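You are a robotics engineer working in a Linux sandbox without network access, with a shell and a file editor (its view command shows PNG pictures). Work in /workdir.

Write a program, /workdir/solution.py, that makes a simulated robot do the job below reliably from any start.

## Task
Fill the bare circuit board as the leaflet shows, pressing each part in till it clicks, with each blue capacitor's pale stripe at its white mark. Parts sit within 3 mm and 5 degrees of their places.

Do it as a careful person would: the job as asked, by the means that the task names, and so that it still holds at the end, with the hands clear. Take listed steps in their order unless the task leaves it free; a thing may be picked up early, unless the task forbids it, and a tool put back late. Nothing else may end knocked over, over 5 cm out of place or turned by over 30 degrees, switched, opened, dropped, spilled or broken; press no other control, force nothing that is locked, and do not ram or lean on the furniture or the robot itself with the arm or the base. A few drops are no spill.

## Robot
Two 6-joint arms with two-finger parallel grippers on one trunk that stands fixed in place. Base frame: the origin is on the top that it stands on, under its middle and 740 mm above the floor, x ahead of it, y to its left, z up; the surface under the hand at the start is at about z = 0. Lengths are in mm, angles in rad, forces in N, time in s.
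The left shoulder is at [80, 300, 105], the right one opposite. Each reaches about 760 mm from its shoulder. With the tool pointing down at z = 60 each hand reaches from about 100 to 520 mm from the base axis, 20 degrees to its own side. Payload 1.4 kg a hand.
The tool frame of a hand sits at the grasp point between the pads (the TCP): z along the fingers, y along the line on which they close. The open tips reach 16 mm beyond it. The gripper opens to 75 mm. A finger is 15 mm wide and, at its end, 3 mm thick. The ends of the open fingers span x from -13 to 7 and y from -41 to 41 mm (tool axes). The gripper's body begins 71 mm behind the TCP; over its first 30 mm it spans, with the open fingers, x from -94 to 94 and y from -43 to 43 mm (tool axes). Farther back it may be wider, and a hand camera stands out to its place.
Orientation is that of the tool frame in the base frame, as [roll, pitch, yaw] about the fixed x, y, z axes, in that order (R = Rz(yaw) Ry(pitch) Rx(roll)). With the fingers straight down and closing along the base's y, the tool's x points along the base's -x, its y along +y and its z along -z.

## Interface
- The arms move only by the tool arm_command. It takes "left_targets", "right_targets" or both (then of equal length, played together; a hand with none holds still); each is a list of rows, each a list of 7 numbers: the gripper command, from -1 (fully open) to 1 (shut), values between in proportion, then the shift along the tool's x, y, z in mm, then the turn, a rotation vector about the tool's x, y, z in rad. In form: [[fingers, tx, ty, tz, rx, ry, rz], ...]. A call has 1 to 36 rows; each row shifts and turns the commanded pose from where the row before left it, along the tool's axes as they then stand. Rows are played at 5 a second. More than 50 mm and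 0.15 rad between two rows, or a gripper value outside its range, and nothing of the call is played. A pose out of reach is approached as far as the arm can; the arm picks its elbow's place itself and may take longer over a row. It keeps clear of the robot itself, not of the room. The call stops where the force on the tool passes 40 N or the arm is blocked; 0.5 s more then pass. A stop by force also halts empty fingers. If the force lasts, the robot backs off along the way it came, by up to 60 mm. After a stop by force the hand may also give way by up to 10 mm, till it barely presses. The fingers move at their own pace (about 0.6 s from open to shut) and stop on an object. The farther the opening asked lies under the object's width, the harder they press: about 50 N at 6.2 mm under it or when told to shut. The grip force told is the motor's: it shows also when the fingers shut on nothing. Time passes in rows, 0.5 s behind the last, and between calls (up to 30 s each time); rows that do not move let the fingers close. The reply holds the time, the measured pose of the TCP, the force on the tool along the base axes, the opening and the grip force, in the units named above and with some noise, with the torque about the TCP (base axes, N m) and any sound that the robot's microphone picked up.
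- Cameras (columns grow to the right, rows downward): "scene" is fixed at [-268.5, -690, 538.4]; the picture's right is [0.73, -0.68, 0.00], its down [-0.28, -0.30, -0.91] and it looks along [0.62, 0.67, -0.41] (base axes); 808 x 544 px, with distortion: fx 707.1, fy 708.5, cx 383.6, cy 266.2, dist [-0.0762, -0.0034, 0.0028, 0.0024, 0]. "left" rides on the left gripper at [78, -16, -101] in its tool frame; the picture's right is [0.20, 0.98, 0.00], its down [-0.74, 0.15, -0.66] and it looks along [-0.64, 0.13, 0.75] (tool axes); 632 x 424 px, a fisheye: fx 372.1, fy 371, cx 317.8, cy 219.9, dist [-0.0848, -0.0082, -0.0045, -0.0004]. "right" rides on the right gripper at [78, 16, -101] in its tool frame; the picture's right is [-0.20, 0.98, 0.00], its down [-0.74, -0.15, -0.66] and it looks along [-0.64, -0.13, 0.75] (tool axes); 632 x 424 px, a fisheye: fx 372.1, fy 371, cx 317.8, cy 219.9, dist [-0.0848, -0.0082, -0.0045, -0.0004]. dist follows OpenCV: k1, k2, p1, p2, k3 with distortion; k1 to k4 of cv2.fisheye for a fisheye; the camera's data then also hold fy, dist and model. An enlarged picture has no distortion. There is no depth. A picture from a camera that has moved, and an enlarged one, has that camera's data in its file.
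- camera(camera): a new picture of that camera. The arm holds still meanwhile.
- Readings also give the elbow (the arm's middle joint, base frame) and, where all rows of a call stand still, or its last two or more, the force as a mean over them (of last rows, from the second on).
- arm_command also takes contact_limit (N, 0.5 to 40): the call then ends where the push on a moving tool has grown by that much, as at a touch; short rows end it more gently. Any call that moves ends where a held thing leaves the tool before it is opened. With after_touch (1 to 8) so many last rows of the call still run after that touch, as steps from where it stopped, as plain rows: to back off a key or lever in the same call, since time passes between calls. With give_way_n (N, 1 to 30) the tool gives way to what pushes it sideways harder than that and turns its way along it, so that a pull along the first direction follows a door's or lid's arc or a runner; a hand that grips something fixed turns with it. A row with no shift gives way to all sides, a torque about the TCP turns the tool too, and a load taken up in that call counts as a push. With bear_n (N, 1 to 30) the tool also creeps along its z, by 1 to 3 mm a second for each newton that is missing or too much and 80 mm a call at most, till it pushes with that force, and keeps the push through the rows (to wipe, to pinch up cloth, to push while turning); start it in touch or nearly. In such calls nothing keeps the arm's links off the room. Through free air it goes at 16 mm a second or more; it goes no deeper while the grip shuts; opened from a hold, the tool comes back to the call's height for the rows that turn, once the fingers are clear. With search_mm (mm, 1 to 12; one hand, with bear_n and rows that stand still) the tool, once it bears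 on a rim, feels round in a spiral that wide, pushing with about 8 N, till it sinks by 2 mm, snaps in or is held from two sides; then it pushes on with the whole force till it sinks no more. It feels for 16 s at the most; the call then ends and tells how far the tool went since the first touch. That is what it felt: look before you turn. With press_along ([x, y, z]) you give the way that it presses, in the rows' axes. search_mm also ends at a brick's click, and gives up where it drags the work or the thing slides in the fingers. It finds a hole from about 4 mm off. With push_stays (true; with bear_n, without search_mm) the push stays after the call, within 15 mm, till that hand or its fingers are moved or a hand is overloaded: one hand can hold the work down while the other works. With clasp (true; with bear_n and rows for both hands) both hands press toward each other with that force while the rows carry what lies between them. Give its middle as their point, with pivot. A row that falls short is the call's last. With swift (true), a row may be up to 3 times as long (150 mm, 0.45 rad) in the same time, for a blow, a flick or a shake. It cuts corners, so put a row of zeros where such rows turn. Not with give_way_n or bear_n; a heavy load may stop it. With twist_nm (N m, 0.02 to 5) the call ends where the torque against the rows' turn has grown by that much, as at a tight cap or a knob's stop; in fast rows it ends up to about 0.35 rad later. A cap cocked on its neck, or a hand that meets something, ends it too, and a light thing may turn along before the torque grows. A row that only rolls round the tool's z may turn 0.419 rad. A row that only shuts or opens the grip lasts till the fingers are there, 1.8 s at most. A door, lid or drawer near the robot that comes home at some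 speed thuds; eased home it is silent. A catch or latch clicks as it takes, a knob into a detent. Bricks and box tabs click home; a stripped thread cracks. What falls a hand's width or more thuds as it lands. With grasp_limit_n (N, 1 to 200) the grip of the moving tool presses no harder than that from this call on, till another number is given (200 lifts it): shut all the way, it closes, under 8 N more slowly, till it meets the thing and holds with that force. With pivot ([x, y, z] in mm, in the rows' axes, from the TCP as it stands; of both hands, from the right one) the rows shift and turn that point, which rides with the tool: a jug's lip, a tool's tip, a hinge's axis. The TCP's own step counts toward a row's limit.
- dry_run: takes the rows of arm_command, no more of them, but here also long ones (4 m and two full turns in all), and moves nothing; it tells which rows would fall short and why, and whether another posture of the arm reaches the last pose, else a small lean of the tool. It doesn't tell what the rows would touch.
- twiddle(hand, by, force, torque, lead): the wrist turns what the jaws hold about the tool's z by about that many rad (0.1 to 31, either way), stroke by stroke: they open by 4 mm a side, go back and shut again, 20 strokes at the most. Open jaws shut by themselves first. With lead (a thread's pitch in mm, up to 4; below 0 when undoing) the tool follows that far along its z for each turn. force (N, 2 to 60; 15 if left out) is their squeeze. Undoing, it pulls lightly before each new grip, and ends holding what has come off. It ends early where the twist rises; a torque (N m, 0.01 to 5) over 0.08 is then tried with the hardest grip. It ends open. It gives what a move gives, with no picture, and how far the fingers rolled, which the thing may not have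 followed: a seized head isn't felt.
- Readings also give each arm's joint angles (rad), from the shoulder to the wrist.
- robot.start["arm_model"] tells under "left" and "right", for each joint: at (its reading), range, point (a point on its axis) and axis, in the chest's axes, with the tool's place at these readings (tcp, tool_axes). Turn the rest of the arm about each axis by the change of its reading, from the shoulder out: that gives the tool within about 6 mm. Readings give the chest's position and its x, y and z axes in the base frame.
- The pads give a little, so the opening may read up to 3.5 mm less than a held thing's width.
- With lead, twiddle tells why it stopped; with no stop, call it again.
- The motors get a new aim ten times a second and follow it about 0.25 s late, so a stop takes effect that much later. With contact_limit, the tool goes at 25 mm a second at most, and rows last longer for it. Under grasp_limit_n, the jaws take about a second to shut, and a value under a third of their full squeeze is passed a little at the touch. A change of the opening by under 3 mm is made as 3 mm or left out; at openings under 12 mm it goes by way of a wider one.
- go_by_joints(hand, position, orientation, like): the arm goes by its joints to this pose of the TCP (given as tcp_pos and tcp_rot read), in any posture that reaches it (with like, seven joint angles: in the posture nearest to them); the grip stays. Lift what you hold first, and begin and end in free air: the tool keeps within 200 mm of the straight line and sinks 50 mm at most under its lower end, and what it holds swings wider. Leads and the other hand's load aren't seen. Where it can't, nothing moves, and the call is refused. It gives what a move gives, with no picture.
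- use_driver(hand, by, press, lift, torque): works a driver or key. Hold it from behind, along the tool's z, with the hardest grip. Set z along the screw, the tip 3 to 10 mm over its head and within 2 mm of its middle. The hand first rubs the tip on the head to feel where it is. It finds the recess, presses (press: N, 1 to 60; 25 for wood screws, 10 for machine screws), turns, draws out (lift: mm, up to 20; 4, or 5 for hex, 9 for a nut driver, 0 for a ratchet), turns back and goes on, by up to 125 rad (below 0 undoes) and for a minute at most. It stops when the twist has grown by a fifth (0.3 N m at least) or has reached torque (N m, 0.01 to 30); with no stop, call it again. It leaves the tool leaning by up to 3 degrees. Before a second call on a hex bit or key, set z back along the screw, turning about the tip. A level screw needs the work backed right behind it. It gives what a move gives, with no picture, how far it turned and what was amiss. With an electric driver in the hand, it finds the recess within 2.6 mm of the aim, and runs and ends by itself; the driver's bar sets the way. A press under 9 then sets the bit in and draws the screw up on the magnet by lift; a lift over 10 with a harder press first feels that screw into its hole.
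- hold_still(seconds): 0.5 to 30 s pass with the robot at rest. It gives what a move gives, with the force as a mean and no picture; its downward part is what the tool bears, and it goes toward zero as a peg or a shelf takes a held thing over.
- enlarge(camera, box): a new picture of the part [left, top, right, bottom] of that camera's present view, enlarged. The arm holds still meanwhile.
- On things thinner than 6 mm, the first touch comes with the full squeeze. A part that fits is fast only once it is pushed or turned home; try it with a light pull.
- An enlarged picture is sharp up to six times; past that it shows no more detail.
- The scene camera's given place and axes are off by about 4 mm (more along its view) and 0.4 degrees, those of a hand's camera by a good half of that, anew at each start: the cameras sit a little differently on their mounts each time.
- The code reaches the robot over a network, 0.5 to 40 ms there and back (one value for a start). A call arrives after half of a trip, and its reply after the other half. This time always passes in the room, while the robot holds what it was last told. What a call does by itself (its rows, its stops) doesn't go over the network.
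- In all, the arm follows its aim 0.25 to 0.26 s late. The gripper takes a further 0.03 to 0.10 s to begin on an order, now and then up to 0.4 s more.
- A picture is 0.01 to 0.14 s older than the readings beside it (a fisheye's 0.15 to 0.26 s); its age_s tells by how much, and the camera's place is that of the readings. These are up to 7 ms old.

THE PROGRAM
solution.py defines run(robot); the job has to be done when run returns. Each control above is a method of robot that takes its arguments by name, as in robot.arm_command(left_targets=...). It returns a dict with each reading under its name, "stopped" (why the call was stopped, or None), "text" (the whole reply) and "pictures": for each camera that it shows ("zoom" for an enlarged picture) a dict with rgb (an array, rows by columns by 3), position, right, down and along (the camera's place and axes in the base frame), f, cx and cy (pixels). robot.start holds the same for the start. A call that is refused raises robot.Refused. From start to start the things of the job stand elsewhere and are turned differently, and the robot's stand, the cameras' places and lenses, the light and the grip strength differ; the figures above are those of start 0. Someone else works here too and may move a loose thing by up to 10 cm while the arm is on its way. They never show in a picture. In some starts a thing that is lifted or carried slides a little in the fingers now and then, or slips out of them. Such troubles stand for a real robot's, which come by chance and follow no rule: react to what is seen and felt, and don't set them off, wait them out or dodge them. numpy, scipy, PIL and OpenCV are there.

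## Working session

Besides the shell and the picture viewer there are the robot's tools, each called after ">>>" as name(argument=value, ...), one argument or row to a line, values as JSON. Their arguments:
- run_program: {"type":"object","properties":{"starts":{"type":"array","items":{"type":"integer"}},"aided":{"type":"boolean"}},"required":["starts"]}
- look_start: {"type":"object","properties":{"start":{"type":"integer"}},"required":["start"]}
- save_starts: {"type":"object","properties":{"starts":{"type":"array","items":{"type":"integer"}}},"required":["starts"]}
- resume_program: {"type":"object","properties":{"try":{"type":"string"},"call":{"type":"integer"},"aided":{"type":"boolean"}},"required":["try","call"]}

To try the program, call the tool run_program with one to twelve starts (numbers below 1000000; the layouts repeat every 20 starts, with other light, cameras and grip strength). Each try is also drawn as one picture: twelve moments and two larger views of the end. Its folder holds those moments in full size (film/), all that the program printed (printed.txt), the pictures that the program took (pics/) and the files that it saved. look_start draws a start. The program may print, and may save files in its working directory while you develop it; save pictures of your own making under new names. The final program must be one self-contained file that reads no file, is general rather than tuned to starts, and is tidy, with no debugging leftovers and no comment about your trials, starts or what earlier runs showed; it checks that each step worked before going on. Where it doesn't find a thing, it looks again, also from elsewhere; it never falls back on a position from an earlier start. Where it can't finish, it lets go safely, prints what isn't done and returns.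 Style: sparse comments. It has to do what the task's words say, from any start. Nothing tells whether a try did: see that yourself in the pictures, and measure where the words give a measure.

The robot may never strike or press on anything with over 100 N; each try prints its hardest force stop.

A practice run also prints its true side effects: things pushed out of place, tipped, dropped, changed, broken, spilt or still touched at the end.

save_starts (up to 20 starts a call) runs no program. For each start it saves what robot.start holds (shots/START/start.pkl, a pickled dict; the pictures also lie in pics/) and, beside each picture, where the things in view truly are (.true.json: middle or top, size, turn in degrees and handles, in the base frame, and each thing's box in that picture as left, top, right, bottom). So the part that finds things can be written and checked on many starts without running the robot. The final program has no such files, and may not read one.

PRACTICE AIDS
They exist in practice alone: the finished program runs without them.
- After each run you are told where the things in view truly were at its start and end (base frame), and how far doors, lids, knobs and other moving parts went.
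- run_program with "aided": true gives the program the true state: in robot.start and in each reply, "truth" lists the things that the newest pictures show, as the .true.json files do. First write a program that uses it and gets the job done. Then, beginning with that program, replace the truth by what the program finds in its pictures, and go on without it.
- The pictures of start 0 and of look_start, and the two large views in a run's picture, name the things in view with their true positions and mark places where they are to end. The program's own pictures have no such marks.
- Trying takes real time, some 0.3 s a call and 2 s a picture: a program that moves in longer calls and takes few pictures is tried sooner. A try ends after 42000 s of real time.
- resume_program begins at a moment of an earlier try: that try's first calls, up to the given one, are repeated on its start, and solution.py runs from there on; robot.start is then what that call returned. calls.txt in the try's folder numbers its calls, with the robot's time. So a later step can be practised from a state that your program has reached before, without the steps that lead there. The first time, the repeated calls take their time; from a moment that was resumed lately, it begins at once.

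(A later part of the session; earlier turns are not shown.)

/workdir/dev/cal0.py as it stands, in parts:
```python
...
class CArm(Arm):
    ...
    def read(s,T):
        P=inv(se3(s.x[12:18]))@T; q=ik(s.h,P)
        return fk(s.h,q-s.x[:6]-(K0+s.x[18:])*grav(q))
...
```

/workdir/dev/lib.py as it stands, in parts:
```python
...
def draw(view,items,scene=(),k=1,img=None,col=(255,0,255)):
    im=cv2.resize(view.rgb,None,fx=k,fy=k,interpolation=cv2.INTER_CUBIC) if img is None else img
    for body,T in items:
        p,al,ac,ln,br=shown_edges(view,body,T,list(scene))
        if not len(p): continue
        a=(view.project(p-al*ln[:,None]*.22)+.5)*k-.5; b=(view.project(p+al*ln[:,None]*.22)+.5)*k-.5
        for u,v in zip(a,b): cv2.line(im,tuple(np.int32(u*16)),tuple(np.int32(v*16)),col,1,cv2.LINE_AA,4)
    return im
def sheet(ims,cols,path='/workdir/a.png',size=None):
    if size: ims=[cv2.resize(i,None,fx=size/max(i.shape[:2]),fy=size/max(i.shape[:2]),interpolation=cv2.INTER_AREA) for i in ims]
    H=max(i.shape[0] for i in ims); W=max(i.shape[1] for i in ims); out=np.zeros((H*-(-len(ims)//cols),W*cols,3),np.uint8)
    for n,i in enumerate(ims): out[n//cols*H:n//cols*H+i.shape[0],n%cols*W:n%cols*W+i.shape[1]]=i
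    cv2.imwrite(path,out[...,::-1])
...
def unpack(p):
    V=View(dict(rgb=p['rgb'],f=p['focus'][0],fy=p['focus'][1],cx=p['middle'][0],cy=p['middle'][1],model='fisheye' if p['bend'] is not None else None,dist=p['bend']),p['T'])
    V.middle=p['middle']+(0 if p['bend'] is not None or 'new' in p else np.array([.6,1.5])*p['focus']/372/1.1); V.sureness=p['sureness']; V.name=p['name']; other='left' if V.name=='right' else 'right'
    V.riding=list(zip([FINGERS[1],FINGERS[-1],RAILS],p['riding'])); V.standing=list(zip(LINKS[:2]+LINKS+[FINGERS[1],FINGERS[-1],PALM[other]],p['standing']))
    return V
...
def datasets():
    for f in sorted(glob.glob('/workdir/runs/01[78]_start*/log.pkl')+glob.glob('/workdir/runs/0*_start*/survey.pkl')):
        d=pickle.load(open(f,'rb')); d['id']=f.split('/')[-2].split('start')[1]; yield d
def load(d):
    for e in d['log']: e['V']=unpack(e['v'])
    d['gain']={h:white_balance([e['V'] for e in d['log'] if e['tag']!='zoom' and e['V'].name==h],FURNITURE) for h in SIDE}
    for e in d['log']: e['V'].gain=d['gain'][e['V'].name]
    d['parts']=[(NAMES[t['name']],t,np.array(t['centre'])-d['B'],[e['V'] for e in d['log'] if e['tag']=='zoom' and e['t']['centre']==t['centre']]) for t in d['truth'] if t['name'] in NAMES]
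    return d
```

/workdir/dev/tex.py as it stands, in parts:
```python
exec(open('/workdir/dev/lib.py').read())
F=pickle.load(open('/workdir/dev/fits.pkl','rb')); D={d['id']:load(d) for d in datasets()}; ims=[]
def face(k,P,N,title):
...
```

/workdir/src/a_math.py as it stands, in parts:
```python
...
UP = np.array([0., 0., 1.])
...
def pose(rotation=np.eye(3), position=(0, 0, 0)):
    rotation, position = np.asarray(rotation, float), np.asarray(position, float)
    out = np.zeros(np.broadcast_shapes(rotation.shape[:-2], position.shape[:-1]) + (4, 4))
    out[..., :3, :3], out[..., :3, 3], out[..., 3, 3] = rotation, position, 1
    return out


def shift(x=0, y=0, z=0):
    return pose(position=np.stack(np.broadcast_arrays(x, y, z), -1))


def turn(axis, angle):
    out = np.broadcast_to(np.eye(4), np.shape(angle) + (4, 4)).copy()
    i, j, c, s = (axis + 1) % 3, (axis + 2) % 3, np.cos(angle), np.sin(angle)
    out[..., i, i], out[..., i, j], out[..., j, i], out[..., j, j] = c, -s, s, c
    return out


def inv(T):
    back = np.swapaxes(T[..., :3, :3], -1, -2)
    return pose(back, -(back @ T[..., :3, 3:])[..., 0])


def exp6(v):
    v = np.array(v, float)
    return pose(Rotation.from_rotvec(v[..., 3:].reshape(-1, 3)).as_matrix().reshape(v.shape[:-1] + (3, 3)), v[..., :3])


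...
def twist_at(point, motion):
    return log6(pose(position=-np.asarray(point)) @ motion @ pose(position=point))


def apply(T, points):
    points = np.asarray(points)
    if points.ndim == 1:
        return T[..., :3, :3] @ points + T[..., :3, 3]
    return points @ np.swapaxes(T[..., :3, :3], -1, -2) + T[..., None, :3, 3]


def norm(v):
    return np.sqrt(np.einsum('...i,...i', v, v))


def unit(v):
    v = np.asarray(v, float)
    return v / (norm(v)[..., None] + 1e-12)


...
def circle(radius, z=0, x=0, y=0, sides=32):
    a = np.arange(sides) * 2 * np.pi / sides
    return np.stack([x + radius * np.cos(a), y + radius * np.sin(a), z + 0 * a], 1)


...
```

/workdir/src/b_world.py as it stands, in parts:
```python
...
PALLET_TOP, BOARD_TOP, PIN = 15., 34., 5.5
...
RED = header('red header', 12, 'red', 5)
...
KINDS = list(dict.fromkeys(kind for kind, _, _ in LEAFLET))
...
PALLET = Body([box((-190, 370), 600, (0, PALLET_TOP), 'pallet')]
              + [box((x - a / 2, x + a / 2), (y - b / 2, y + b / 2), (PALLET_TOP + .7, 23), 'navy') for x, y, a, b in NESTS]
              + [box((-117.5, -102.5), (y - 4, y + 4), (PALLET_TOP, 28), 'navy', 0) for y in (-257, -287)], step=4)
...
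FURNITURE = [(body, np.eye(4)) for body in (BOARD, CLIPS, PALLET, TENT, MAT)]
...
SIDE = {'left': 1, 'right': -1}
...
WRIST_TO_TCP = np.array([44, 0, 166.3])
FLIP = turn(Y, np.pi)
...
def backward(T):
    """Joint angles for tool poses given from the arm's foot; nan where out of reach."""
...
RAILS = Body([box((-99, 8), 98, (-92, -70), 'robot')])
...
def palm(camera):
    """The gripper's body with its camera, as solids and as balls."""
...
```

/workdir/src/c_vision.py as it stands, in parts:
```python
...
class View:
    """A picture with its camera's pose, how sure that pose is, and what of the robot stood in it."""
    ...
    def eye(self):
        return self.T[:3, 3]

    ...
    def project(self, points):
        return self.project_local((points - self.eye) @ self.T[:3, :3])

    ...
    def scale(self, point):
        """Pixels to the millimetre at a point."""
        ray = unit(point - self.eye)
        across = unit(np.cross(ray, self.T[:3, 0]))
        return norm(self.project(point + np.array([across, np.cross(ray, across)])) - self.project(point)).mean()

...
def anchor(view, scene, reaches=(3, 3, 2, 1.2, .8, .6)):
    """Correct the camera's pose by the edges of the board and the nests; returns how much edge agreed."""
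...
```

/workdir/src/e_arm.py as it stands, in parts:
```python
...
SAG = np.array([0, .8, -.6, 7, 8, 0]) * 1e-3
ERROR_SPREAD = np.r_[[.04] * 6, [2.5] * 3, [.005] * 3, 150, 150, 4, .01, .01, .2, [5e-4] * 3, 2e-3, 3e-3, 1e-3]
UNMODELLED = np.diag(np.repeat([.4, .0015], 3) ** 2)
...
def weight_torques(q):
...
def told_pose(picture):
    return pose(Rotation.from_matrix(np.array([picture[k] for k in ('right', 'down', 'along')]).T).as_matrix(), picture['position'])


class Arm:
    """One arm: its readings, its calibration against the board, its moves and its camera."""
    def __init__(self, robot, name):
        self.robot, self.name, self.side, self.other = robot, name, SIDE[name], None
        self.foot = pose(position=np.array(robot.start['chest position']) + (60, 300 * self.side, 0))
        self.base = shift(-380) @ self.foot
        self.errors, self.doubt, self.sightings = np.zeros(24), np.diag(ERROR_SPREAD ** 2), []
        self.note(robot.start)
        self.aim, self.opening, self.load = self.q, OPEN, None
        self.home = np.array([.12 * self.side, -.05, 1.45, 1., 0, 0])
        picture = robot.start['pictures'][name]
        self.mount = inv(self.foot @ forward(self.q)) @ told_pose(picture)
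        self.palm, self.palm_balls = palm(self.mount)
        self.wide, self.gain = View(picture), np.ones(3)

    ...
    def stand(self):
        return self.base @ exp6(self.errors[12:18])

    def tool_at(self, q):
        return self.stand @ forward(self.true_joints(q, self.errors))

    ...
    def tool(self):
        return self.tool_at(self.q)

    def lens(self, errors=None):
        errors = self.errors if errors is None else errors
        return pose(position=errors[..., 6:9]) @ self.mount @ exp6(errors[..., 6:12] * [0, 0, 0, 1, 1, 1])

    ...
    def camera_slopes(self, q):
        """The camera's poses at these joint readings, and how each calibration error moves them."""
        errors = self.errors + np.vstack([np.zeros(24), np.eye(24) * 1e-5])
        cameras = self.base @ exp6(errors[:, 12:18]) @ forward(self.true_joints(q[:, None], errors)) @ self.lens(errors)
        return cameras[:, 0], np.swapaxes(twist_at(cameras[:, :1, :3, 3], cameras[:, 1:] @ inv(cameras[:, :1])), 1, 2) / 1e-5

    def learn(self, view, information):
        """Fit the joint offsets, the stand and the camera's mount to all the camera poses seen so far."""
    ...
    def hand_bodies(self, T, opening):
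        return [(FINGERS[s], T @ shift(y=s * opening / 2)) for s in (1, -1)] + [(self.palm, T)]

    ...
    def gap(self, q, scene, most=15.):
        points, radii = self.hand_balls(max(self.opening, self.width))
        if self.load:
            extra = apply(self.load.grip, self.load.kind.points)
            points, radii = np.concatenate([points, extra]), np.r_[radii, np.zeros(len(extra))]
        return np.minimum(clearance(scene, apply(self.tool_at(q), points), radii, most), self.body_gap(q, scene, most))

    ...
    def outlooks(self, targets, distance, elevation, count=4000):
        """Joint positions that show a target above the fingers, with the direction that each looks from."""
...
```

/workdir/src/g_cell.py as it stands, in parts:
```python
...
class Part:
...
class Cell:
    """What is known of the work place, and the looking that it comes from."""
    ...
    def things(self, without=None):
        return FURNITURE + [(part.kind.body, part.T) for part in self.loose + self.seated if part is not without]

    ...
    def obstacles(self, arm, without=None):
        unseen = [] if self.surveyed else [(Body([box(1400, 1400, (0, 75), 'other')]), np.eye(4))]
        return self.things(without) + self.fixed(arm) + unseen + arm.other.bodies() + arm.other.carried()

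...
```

View /workdir/a.png

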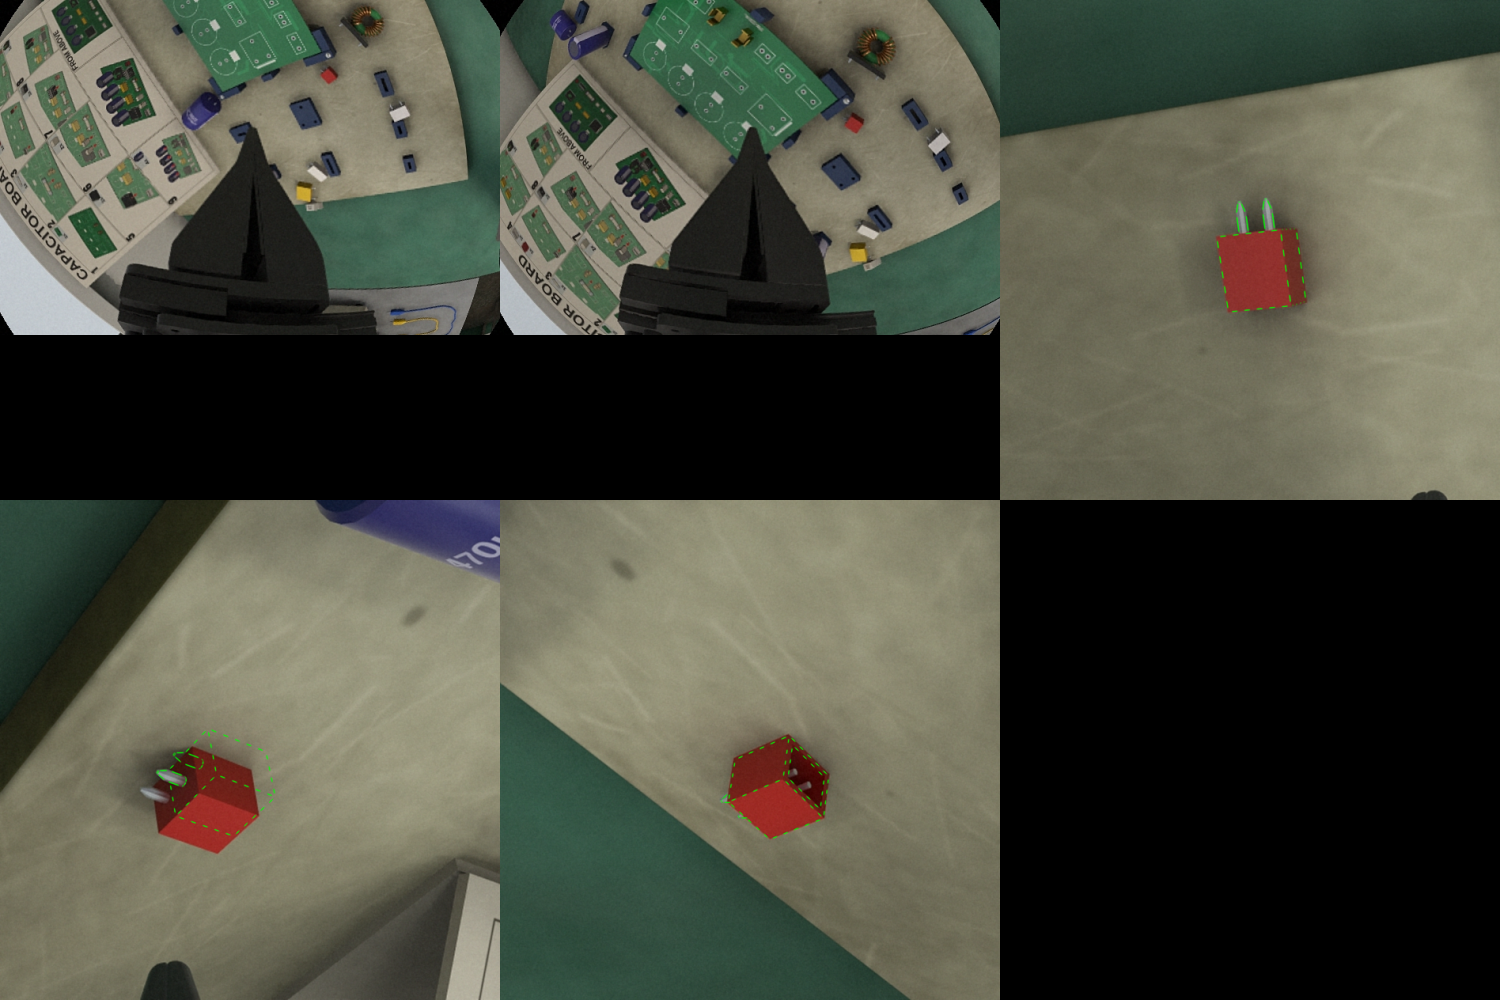

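```bash
cd /workdir && cat >> dev/lib.py <<'E'
BY={k.name:k for k in KINDS}
class FakeRobot:
    def __init__(s,n=0): s.start=pickle.load(open(f'/workdir/shots/{n}/start.pkl','rb'))
def restore(f,n=0):
    d=pickle.load(open(f,'rb')); c=Cell(FakeRobot(n))
    for a in c.arms: vars(a).update(d['arms'][a.name]); a.q=a.aim=a.home; a.opening=a.width=0; a.palm,a.palm_balls=palm(a.mount)
    c.loose=[Part(BY[k],T,q) for k,T,q in d['loose']]; c.surveyed=True
    d['B']=np.array([t for t in d['truth'] if t['name']=='bare board'][0]['centre'][:2]+[0])
    return c,d
E
python3 - <<'E'
exec(open('/workdir/dev/lib.py').read())
c,d=restore('runs/020_start1/found.pkl',1); a=c.arms[0]; c.surveyed=False
print(len(a.sightings),a.errors[:6],a.errors[12:18],a.stand[:3,3]); a.q=a.sightings[-1][0]; print(a.q,a.tool[:3,3],a.gap(a.q[None],c.obstacles(a),50))
qs,cams=a.outlooks(BOARD_TOP*UP,(190,290),(42,85)); print(len(qs),np.percentile(a.gap(qs,c.obstacles(a),60),[10,50,90,100]))
c,d=restore('runs/020_start2/found.pkl',2); e=d['log'][3]; t=np.array([573,-393,20])-d['B']; a=c.arms[1]
for p,T in zip(e['views'],e['fit']['each']):
    V=unpack(p); print(V.name,V.project(t),V.project(apply(T,RED.body.centre)),V.scale(t))
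for a in c.arms:
    q,seen,W=map(np.array,zip(*a.sightings)); cam=a.camera_slopes(q)[0]; m=twist_at(cam[:,:3,3],seen@inv(cam)); print(a.name,np.einsum('ni,nij,nj->n',m,W,m).round())
E
ls runs/020_start2/pics | grep zoom.json | sed -n 10,12p
```

```text
2 [-0.   -0.07  0.05  0.06  0.05  0.04] [ 60.89  72.45 -10.03   0.    -0.01  -0.07] [-259.01  372.45   95.07]
[-0.8   0.04  1.69  0.94 -0.09  1.32] [-70.98  67.83 165.36] [48.1]
654 [-12.6   33.39  47.02  48.17]
right [353.1  345.59] [328.42 321.04] 7.125104599057613
right [307.53 334.13] [263.41 352.39] 7.459028541557396
right [333.05 360.4 ] [338.2 370.6] 7.049639658448504
left [91.  1.  2. 18. 11.  5.  9.  4.  5.  3.  3.  8.  4.  5.  9. 10.  4.  7.  7. 17.  1.  6. 12.  2.  3.  3.  5.]
right [400.   9.   9.   7.   2.  12.   5.   5.   7.  12.  16.   1.  11.  15.  10.   3.   9.   4.   2.   6.   6.   9.   2.   3.   9.]
134_zoom.json
136_zoom.json
138_zoom.json
```

```bash
cd /workdir && python3 - <<'E'
exec(open('/workdir/dev/lib.py').read())
c,d=restore('runs/020_start2/found.pkl',2); e=d['log'][3]; t=np.array([573,-393,20])-d['B']; a=c.arms[1]; ims=[]
for p,n in zip(e['views'],(134,136,138)):
    V=unpack(p); q=backward(inv(a.foot)@told_pose(json.load(open(f'runs/020_start2/pics/{n}_zoom.json')))@inv(a.mount)); K=a.tool_at(q)@a.lens()
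    print(q,twist_at(V.eye,K@inv(V.T))*np.repeat([1,1e3],3),V.project(t)); im=draw(V,[(PALLET,np.eye(4))]); V.T=K; print(V.project(t))
    im=draw(V,[(PALLET,np.eye(4))],img=im,col=(0,255,255)); cv2.circle(im,tuple(np.int32(V.project(t))),4,(0,255,255),-1); ims.append(im)
print(a.errors[:6],a.errors[6:18],a.errors[18:]*1e3); print(np.array([s[0] for s in a.sightings]))
sheet(ims,3,size=500)
E
```

```text
[ 0.11  0.59  1.17  1.18 -0.38  1.57] [ 0.01 -0.1   0.    0.29 -0.44  0.08] [353.1  345.59]
[353.89 345.7 ]
[-0.4   0.74  0.83  1.3   0.45  1.19] [-0.1  -0.2   0.04 -0.24 -0.83 -0.23] [307.53 334.13]
[309.23 333.78]
[ 0.04  0.54  1.17  0.95 -0.32 -0.29] [-0.12 -0.35  0.28 -1.5  -0.07 -0.03] [333.05 360.4 ]
[336.92 356.81]
[-0.    0.01  0.01  0.1  -0.01 -0.06] [-1.51 -0.16  2.61  0.01 -0.   -0.   10.89  1.12 -1.77 -0.   -0.01 -0.  ] [-0.   -0.13  0.37  2.7   1.63 -0.  ]
[[ 0.19 -0.32  1.81  1.41  0.31 -1.66]
 [ 0.13 -0.19  1.85  1.19  0.44 -1.7 ]
 [ 1.18  0.26  1.57  1.3  -0.66  1.44]
 [ 0.    0.47  1.3   1.36  0.74  0.14]
 [-0.38 -0.3   2.37  0.67  0.97 -0.76]
 [ 0.33 -0.2   1.9   0.79  0.19  1.03]
 [-0.07  0.25  1.76  1.3   0.8  -1.9 ]
 [ 0.35  0.36  1.48  1.43 -0.41  1.24]
 [-0.23  0.14  1.65  1.44  0.48 -1.06]
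 [-0.17  0.47  1.19  1.36 -0.33  1.84]
 [ 0.73 -0.3   2.19  1.28 -0.51  1.64]
 [-0.32  0.15  1.65  1.14  0.32 -1.72]
 [-0.04  0.12  1.92  1.34 -0.58  1.56]
 [ 0.04  0.3   1.51  1.15  0.45 -1.23]
 [ 0.06  0.5   1.    1.33 -0.06 -0.82]
 [ 0.74  0.32  1.49  1.35 -0.11  1.15]
 [-0.56  0.66  1.01  1.42  0.31 -1.87]
 [-0.    0.41  1.37  1.04 -0.5  -1.37]
 [ 0.13  0.48  1.21  1.03 -0.35 -1.38]
 [ 0.54 -0.17  2.2   0.91 -0.67  0.71]
 [-0.4   0.17  1.61  1.4   0.36  1.79]
 [ 0.42  0.11  1.62  1.35  0.13  0.04]
 [ 0.01  0.27  1.6   1.38  0.28 -1.62]
 [ 0.75 -0.02  1.84  1.2  -0.4  -1.78]
 [ 0.78 -0.4   2.06  1.36 -0.45 -1.84]]
```

View /workdir/a.png

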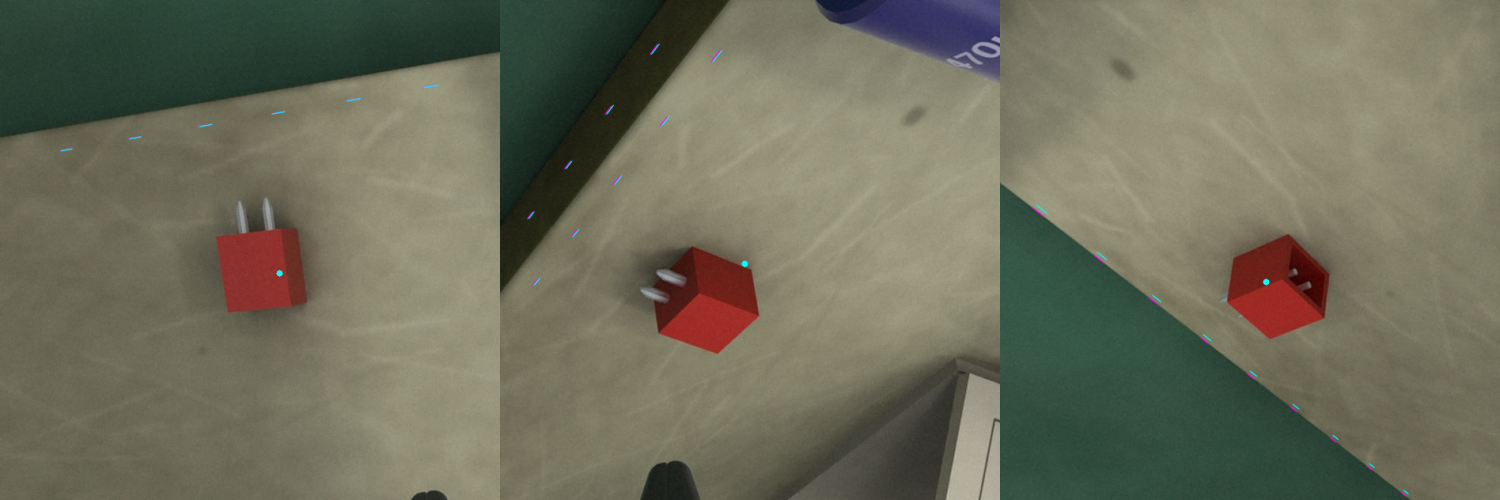

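```bash
cd /workdir && cat > dev/recal.py <<'E'
exec(open('/workdir/dev/lib.py').read())
cv2.setNumThreads(1)
run,h=sys.argv[1],sys.argv[2]; c,d=restore(run+'/found.pkl',int(run.split('start')[1])%20); a=c.arms[h=='right']; V=[]
for f in sorted(glob.glob(f'{run}/pics/*_{h}.json'))[1:]:
    J=json.load(open(f)); J['rgb']=cv2.imread(f[:-4]+'png')[...,::-1].copy(); q=backward(inv(a.foot)@told_pose(J)@inv(a.mount))
    v=View(J,np.eye(4),a.hand_bodies(inv(a.lens()),0)[:2]+[(RAILS,inv(a.lens()))]); v.q=q; V.append(v)
for it in range(2):
    S=[]
    for v in V:
        v.T=a.tool_at(v.q)@a.lens(); v.sureness=np.diag(np.repeat([5,.02],3)**-2.); v.r=anchor(v,c.things(),(8,6,5,4,3,3,2,2,1.2,.8,.6))
        if v.r: S.append((v.q,v.T,v.r[0]@np.linalg.inv(np.eye(6)+UNMODELLED@v.r[0])))
    a.sightings=S[:-1]; a.q=S[-1][0]; last=[v for v in V if v.r][-1]; a.learn(last,last.r[0]); a.sightings.pop(); a.learn(last,last.r[0])
print(a.errors[:6],a.errors[6:18],a.errors[18:]*1e3)
for v in V:
    K=a.tool_at(v.q)@a.lens(); P=apply(K,[0,-70,200]); m=twist_at(P,v.T@inv(K))
    print(v.q,v.r and round(v.r[1]),m[:3],m[3:]*1e3)
pickle.dump((a.sightings,a.errors),open('/tmp/s.pkl','wb'))
E
OMP_NUM_THREADS=1 python3 dev/recal.py runs/020_start2 right
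```

```text
[-0.    0.01  0.01  0.1  -0.01 -0.06] [-1.21  0.05  2.34  0.01 -0.   -0.   10.13  1.03 -2.18 -0.   -0.01 -0.  ] [ 0.   -0.32  0.02  2.56  3.27  0.  ]
[ 1.09 -0.15  1.79  1.36 -0.53  0.93] 2562 [-0.86 -0.46  0.14] [-2.94  1.9  -1.48]
[ 1.04 -0.3   1.83  1.38 -0.31  1.23] 3122 [-1.51  0.65  0.07] [-1.54  4.35  2.08]
[ 0.66 -0.06  1.59  1.04 -0.03 -1.52] 2945 [0.06 0.55 1.3 ] [ 1.49 -1.31  3.56]
[ 0.19 -0.32  1.81  1.41  0.31 -1.66] 2735 [-0.3   0.07 -0.03] [-2.87  0.65  6.5 ]
[ 0.13 -0.19  1.85  1.19  0.44 -1.7 ] 3319 [ 0.2  -0.32  0.27] [-0.1   1.69  2.35]
[ 1.18  0.26  1.57  1.3  -0.66  1.44] 3619 [-0.24 -1.13  0.07] [-2.19 -1.23 -1.67]
[0.   0.47 1.3  1.36 0.74 0.14] 3262 [ 0.19  0.44 -0.22] [ 0.13 -1.88  2.41]
[-0.38 -0.3   2.37  0.67  0.97 -0.76] 2149 [ 0.11  0.61 -0.76] [-0.42 -0.58  0.33]
[ 0.33 -0.2   1.9   0.79  0.19  1.03] 2556 [ 1.31 -0.05  0.36] [ 4.83 -2.64 -3.35]
[-0.07  0.25  1.76  1.3   0.8  -1.9 ] 3138 [-0.35  0.39 -0.05] [-0.59 -1.58  1.73]
[ 0.35  0.36  1.48  1.43 -0.41  1.24] 965 [0.85 0.13 0.11] [ 1.67 -4.76 -3.  ]
[-0.23  0.14  1.65  1.44  0.48 -1.06] 2068 [ 0.84 -0.22 -0.47] [-0.22 -0.49  2.35]
[-0.17  0.47  1.19  1.36 -0.33  1.84] 754 [-0.84 -0.04 -0.64] [ 1.83 -0.2  -5.88]
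[ 0.73 -0.3   2.19  1.28 -0.51  1.64] 3252 [-0.59 -0.69 -0.01] [-0.09 -0.17 -5.64]
[-0.32  0.15  1.65  1.14  0.32 -1.72] 1550 [-0.31  0.23 -0.16] [0.25 1.55 0.37]
[-0.04  0.12  1.92  1.34 -0.58  1.56] 244 [0.83 0.63 4.78] [-34.19  -8.27   1.81]
[ 0.04  0.3   1.51  1.15  0.45 -1.23] 2586 [ 0.51 -1.89  0.25] [ 1.73  3.67 -3.18]
[ 0.06  0.5   1.    1.33 -0.06 -0.82] 523 [-2.89  0.54 -0.85] [ 1.68  5.37 -2.86]
[ 0.74  0.32  1.49  1.35 -0.11  1.15] 2676 [ 0.78 -0.17  0.07] [-0.31  0.87 -1.07]
```

```bash
cd /workdir && cat > dev/caldata.py <<'E'
exec(open('/workdir/dev/lib.py').read())
cv2.setNumThreads(1)
import multiprocessing as mp
def job(arg):
    run,h=arg; f=glob.glob(run+'/found.pkl')+glob.glob(run+'/log.pkl'); d=pickle.load(open(f[0],'rb'))
    a=Arm(FakeRobot(0),h); vars(a).update(d['arms'][h]); V=[]; prev=a.home
    for f in sorted(glob.glob(f'{run}/pics/*_{h}.json'))[1:]:
        J=json.load(open(f)); J['rgb']=cv2.imread(f[:-4]+'png')[...,::-1].copy(); q=backward(inv(a.foot)@told_pose(J)@inv(a.mount))
        v=View(J,np.eye(4),a.hand_bodies(inv(a.lens()),0)[:2]+[(RAILS,inv(a.lens()))])
        v.T=a.tool_at(q)@a.lens(); v.sureness=np.diag(np.repeat([5,.02],3)**-2.); r=anchor(v,FURNITURE,(8,6,5,4,3,3,2,2,1.2,.8,.6,.6))
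        if r and r[1]>500: V.append((q,q-prev,v.T,r[0]))
        prev=q
    return dict(run=run,h=h,base=a.base,mount=a.mount,errors=a.errors,V=V)
runs=sorted(glob.glob('runs/01[78]_start*'))+['runs/020_start0','runs/020_start2']
pickle.dump(mp.get_context('fork').Pool(2).map(job,[(r,h) for r in runs for h in SIDE]),open('dev/caldata.pkl','wb'))
E
cat > dev/calmod.py <<'E'
exec(open('/workdir/dev/lib.py').read())
D=pickle.load(open('dev/caldata.pkl','rb'))
def chain(q,L):
    q=np.moveaxis(q,-1,0); g=lambda i:exp6(L[...,6*i:6*i+6])
    return (turn(Z,q[0])@shift(20)@g(0)@turn(Y,q[1])@shift(z=264)@g(1)@turn(Y,q[2]-np.pi/2)@shift(245,0,60)@g(2)@turn(Y,q[3]-np.pi/2)@shift(z=-74)@g(3)@turn(X,q[4])@g(4)@turn(Z,q[5])@FLIP@shift(*WRIST_TO_TCP))
def cam(d,q,dq,x):
    w=weight_torques(q); e=x[...,:24]
    t=q+e[...,:6]+(SAG+e[...,18:])*w+x[...,24:30]*(q-[0,.2,1.6,1.2,0,0])+x[...,30:36]*np.sign(dq)+x[...,36:42]*np.tanh(w/.1)+x[...,72:78]*np.sin(q)+x[...,78:84]*np.cos(q)+x[...,84:90]*np.sin(2*q)+x[...,90:96]*np.cos(2*q)
    return d['base']@exp6(e[...,12:18])@chain(t,x[...,42:72])@pose(position=e[...,6:9])@d['mount']@exp6(e[...,6:12]*[0,0,0,1,1,1])
for d in D:
    q,dq,T,H=map(np.array,zip(*d['V'])); x=np.r_[d['errors'],np.zeros(72)]+np.vstack([np.zeros(96),np.eye(96)*1e-5]); C=cam(d,q[:,None],dq[:,None],x)
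    d['J']=(np.swapaxes(twist_at(C[:,:1,:3,3],C[:,1:]@inv(C[:,:1])),1,2)/1e-5).reshape(-1,96); d['y']=twist_at(C[:,0,:3,3],T@inv(C[:,0])).ravel()+d['J'][:,:24]@d['errors']; d['C']=np.linalg.inv(H)
    d['Jq']=d['J'].reshape(-1,6,96)[:,:,:6]; d['P']=T[:,:3,:3]@[0,-70,200]
from scipy.linalg import block_diag
def ev(s,noise,jn=0,show=False):
    tot=0; loo=[]; X_=[]
    for d in D:
        N=block_diag(*[c*3+np.diag(np.repeat(noise,3)**2)+(j*np.square(jn))@j.T for c,j in zip(d['C'],d['Jq'])]); S=N+(d['J']*s**2)@d['J'].T; Si=np.linalg.inv(S); a=Si@d['y']
        tot+=d['y']@a+np.linalg.slogdet(S)[1]; X_.append(s**2*(d['J'].T@a))
        for i in range(len(d['C'])): r=np.linalg.solve(Si[6*i:6*i+6,6*i:6*i+6],a[6*i:6*i+6]); loo.append(norm(r[:3]+np.cross(r[3:],d['P'][i])))
    return (tot,np.percentile(loo,[50,90,99]),np.array(X_))
s0=np.r_[ERROR_SPREAD,np.zeros(72)]
def w(**k):
    s=s0.copy(); R=dict(scale=(24,30),dirn=(30,36),grav=(36,42),link=(42,72),h1=(72,84),h2=(84,96))
    for n,v in k.items(): s[slice(*R[n])]=v
    return s
LK=np.tile(np.repeat([1,.002],3),5)
if __name__=='__main__':
  for name,s in dict(base=s0,scale=w(scale=.004),dirn=w(dirn=.002),grav=w(grav=.002),link=w(link=LK),h1=w(h1=.005),h2=w(h2=.003),sd=w(scale=.004,dirn=.002),dg=w(dirn=.002,grav=.002),dl=w(dirn=.002,link=LK),dh=w(dirn=.002,h1=.005),all=w(scale=.004,dirn=.002,grav=.002,link=LK,h1=.005)).items():
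    best=min((ev(s,n,j)[:2]+(n,j) for n in([.1,.0003],[.3,.001]) for j in(0.0005,.0015)),key=lambda r:r[0]); print(name,round(best[0]),*best[1:])
  X_=ev(w(scale=.004,dirn=.002,grav=.002,link=LK,h1=.005),[.1,.0003],.001)[2]
  for n,(a,b) in dict(scale=(24,30),dirn=(30,36),grav=(36,42),sin=(72,78),cos=(78,84)).items(): print(n,X_[:,a:b].mean(0)*1e3,X_[:,a:b].std(0)*1e3)
E
OMP_NUM_THREADS=1 python3 dev/caldata.py && OMP_NUM_THREADS=1 python3 dev/calmod.py
```

```text
base -7130 [1.08 1.68 2.56] [0.1, 0.0003] 0.0015
scale -7082 [1.01 1.75 2.67] [0.1, 0.0003] 0.0015
dirn -7533 [0.71 1.25 2.62] [0.3, 0.001] 0.0005
grav -7135 [1.05 1.65 2.67] [0.1, 0.0003] 0.0015
link -7060 [1.01 1.69 2.62] [0.1, 0.0003] 0.0015
h1 -7032 [1.01 1.78 2.65] [0.1, 0.0003] 0.0015
h2 -7039 [0.95 1.83 2.55] [0.1, 0.0003] 0.0015
sd -7406 [0.69 1.37 2.49] [0.3, 0.001] 0.0005
dg -7574 [0.63 1.18 2.41] [0.3, 0.001] 0.0005
dl -7362 [0.74 1.39 2.34] [0.3, 0.001] 0.0005
dh -7353 [0.73 1.31 2.28] [0.3, 0.001] 0.0005
all -7208 [0.75 1.39 2.33] [0.1, 0.0003] 0.0005
scale [ 0.15 -0.22  0.34  1.06  0.95 -0.21] [0.57 0.5  0.57 0.72 0.91 0.95]
dirn [-2.23 -0.23 -0.26 -0.21 -0.47 -0.52] [0.35 0.34 0.43 0.45 0.35 0.29]
grav [0.   0.   0.02 1.25 1.29 0.  ] [0.   0.03 0.02 0.9  0.74 0.  ]
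sin [ 0.2  -0.24 -0.27  1.45  0.82  0.22] [1.01 0.76 2.92 1.95 1.04 1.67]
cos [-0.01  0.36 -0.5  -0.99  0.29  0.36] [1.54 1.36 0.77 1.28 1.9  0.85]
```

```bash
cd /workdir && cat > /tmp/f.py <<'E'
__name__='x'
exec(open('/workdir/dev/calmod.py').read())
d=[d for d in D if d['run'].endswith('020_start2') and d['h']=='right'][0]; D=[d]
c,dd=restore('runs/020_start2/found.pkl',2); e=dd['log'][3]; t=np.array([573,-393,20])-dd['B']; a=c.arms[1]
for name,s in dict(base=s0,dg=w(dirn=.002,grav=.002),all=w(scale=.004,dirn=.002,grav=.002,link=LK,h1=.005)).items():
    x=ev(s,[.3,.001],.0005)[2][0]; print(name,x[:6],x[6:9],x[12:15],x[18:24]*1e3); prev=None
    for p,n,px in zip(e['views'],(134,136,138),([328,321],[262,380],[338,370])):
        V=unpack(p); q=backward(inv(a.foot)@told_pose(json.load(open(f'runs/020_start2/pics/{n}_zoom.json')))@inv(a.mount))
        V.T=cam(d,q,q-(q if prev is None else prev),x); prev=q; print('  ',(V.project(t)-px)/7.2)
E
python3 /tmp/f.py; cut -c1-100 runs/020_start2/calls.txt | sed -n 124,138p; for n in 134 136 138; do cat runs/020_start2/pics/${n}_zoom.json; echo; done
```

```text
base [-0.    0.01  0.    0.1  -0.01 -0.06] [-1.19  0.02  2.33] [10.26  1.2  -2.96] [ 0.   -0.28 -0.3   2.43  5.94  0.  ]
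   [2.91 3.48]
   [ 6.01 -5.17]
   [-0.43 -0.97]
dg [-0.    0.01  0.01  0.1  -0.01 -0.06] [-1.34  0.13  1.75] [10.45  1.3  -2.6 ] [ 0.   -0.1  -0.16 -1.39  1.62  0.  ]
   [2.11 2.99]
   [ 4.73 -5.27]
   [-0.23 -0.69]
all [-0.    0.01  0.02  0.09 -0.01 -0.05] [-1.39  0.02  1.39] [11.09  0.98 -0.88] [ 0.   -0.05 -0.12  0.09  0.06  0.  ]
   [1.55 3.01]
   [ 4.19 -4.33]
   [ 0.15 -0.1 ]
124 275.5 s arm_command
125 275.5 s enlarge
126 281.1 s arm_command
127 281.1 s enlarge
128 283.6 s arm_command
129 283.6 s enlarge
130 288.2 s arm_command
131 288.2 s enlarge
132 293.4 s arm_command
133 293.5 s enlarge
134 297.9 s arm_command
135 298.0 s enlarge
136 303.4 s arm_command
137 305.8 s arm_command
138 305.8 s enlarge
{"position": [493.4, -392.6, 244.6], "right": [-0.9609, 0.086, -0.263], "down": [-0.0156, 0.9322, 0.3617], "along": [0.2762, 0.3517, -0.8944], "f": 1500.1, "cx": 549.4, "cy": 839.6, "age_s": 0.235}
{"position": [431.6, -532.5, 172.5], "right": [-0.5987, 0.8009, 0.0016], "down": [0.2626, 0.1944, 0.9452], "along": [0.7567, 0.5663, -0.3268], "f": 1676.1, "cx": 222.6, "cy": 827.3, "age_s": 0.211}
{"position": [436.3, -259.1, 170.5], "right": [0.5179, 0.8552, -0.0217], "down": [0.2512, -0.1278, 0.9595], "along": [0.8177, -0.5024, -0.2811], "f": 1537.6, "cx": 559.7, "cy": 866.1, "age_s": 0.221}
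```

```bash
cd /workdir && cat > /tmp/f.py <<'E'
__name__='x'
exec(open('/workdir/dev/calmod.py').read())
XS=ev(w(dirn=.002,grav=.002),[.3,.001],.0005)[2]; F=pickle.load(open('dev/fits.pkl','rb')); rows=[]
for d,x in zip(D,XS):
    run=d['run']; Js=[json.load(open(f)) for f in sorted(glob.glob(run+'/pics/*_zoom.json'))]; a=Arm(FakeRobot(0),d['h']); items=[]
    if '020' in run:
        dd=pickle.load(open(run+'/found.pkl','rb')); B=np.array([t for t in dd['truth'] if t['name']=='bare board'][0]['centre'][:2]+[0]); a.foot=dd['arms'][d['h']]['foot']
        for e in dd['log']:
            for p,T in zip(e['views'],e['fit']['each']):
                m=apply(T,BY[e['fit']['kind']].body.centre); t=min(dd['truth'],key=lambda t:norm(t['centre']-B-m)); items.append((p['name'],apply(inv(p['T']),m),t['centre']-B,e['fit']['quality']>.5,0))
    else:
        dd=load([z for z in datasets() if run.endswith('start'+z['id'])][0]); a.foot=FakeRobot(int(dd['id'])%20).start['chest position']; a.foot=pose(position=np.array(a.foot)+(60,300*a.side,0))
        for e in dd['log']:
            if e['tag']=='zoom':
                n=[i for i,p in enumerate(dd['parts']) if any(v is e['V'] for v in p[3])][0]; k,t,c,vs=dd['parts'][n]; items.append((e['V'].name,apply(F[dd['id'],n][1][[v is e['V'] for v in vs].index(True)],k.body.centre),c,True,1))
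    prev=a.home
    for J,(h,loc,c,ok,old) in zip(Js,items):
        if h!=d['h']: continue
        q=backward(inv(a.foot)@told_pose(J)@inv(d['mount'])); C=cam(d,q,q-prev,x); prev=q; m=apply(C,loc); ray=unit(m-C[:3,3]); e=m-c; e-=ray*(e@ray)
        if ok: rows.append((norm(e),run[-8:],h,q,e))
E_=np.array([r[0] for r in rows]); Q=np.array([r[3] for r in rows]); print(len(rows),np.percentile(E_,[50,90,99]))
for lo,hi in((-1,-.2),(-.2,.1),(.1,.4),(.4,.6),(.6,2)): m=(Q[:,1]>lo)&(Q[:,1]<hi); print(lo,hi,m.sum(),np.percentile(E_[m],[50,90,100]))
for r in sorted(rows,key=lambda r:-r[0])[:10]: print('%.1f'%r[0],*r[1:])
E
python3 /tmp/f.py
```

```text
329 [0.85 1.62 2.76]
-1 -0.2 56 [1.04 1.78 2.66]
-0.2 0.1 84 [0.87 1.47 1.96]
0.1 0.4 112 [0.85 1.73 2.8 ]
0.4 0.6 57 [0.81 1.4  2.84]
0.6 2 20 [0.62 2.16 7.18]
7.2 0_start2 right [-0.19  0.72  0.83  1.32  0.46  1.62] [ 7.1  -0.75  0.71]
4.7 0_start2 right [-0.4   0.74  0.83  1.3   0.45  1.19] [ 3.3  -3.26  0.49]
2.8 0_start2 right [ 0.11  0.59  1.17  1.18 -0.38  1.57] [ 2.   -1.89  0.72]
2.8 7_start5 right [-0.3   0.38  1.55  1.14  0.55 -0.74] [-0.    2.71  0.69]
2.7 start121 left [-1.74 -0.68  2.43  1.14  0.55 -1.49] [ 2.4  -0.84  0.77]
2.5 _start50 right [ 1.32 -0.5   2.29  0.86 -0.16 -1.15] [-1.23 -1.26 -1.75]
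2.4 0_start0 left [-1.07 -0.95  2.36  1.2   0.18  0.86] [-0.46  2.12 -0.99]
2.3 _start28 left [ 0.38  0.12  1.98  1.1  -0.65  1.26] [ 0.65 -2.06  0.66]
2.2 start121 left [-1.03 -0.52  2.29  0.67  0.04  0.92] [-0.96 -2.03  0.09]
2.2 _start50 left [-0.62  0.37  1.4   1.05  0.12 -0.42] [ 1.11  1.94 -0.07]
```

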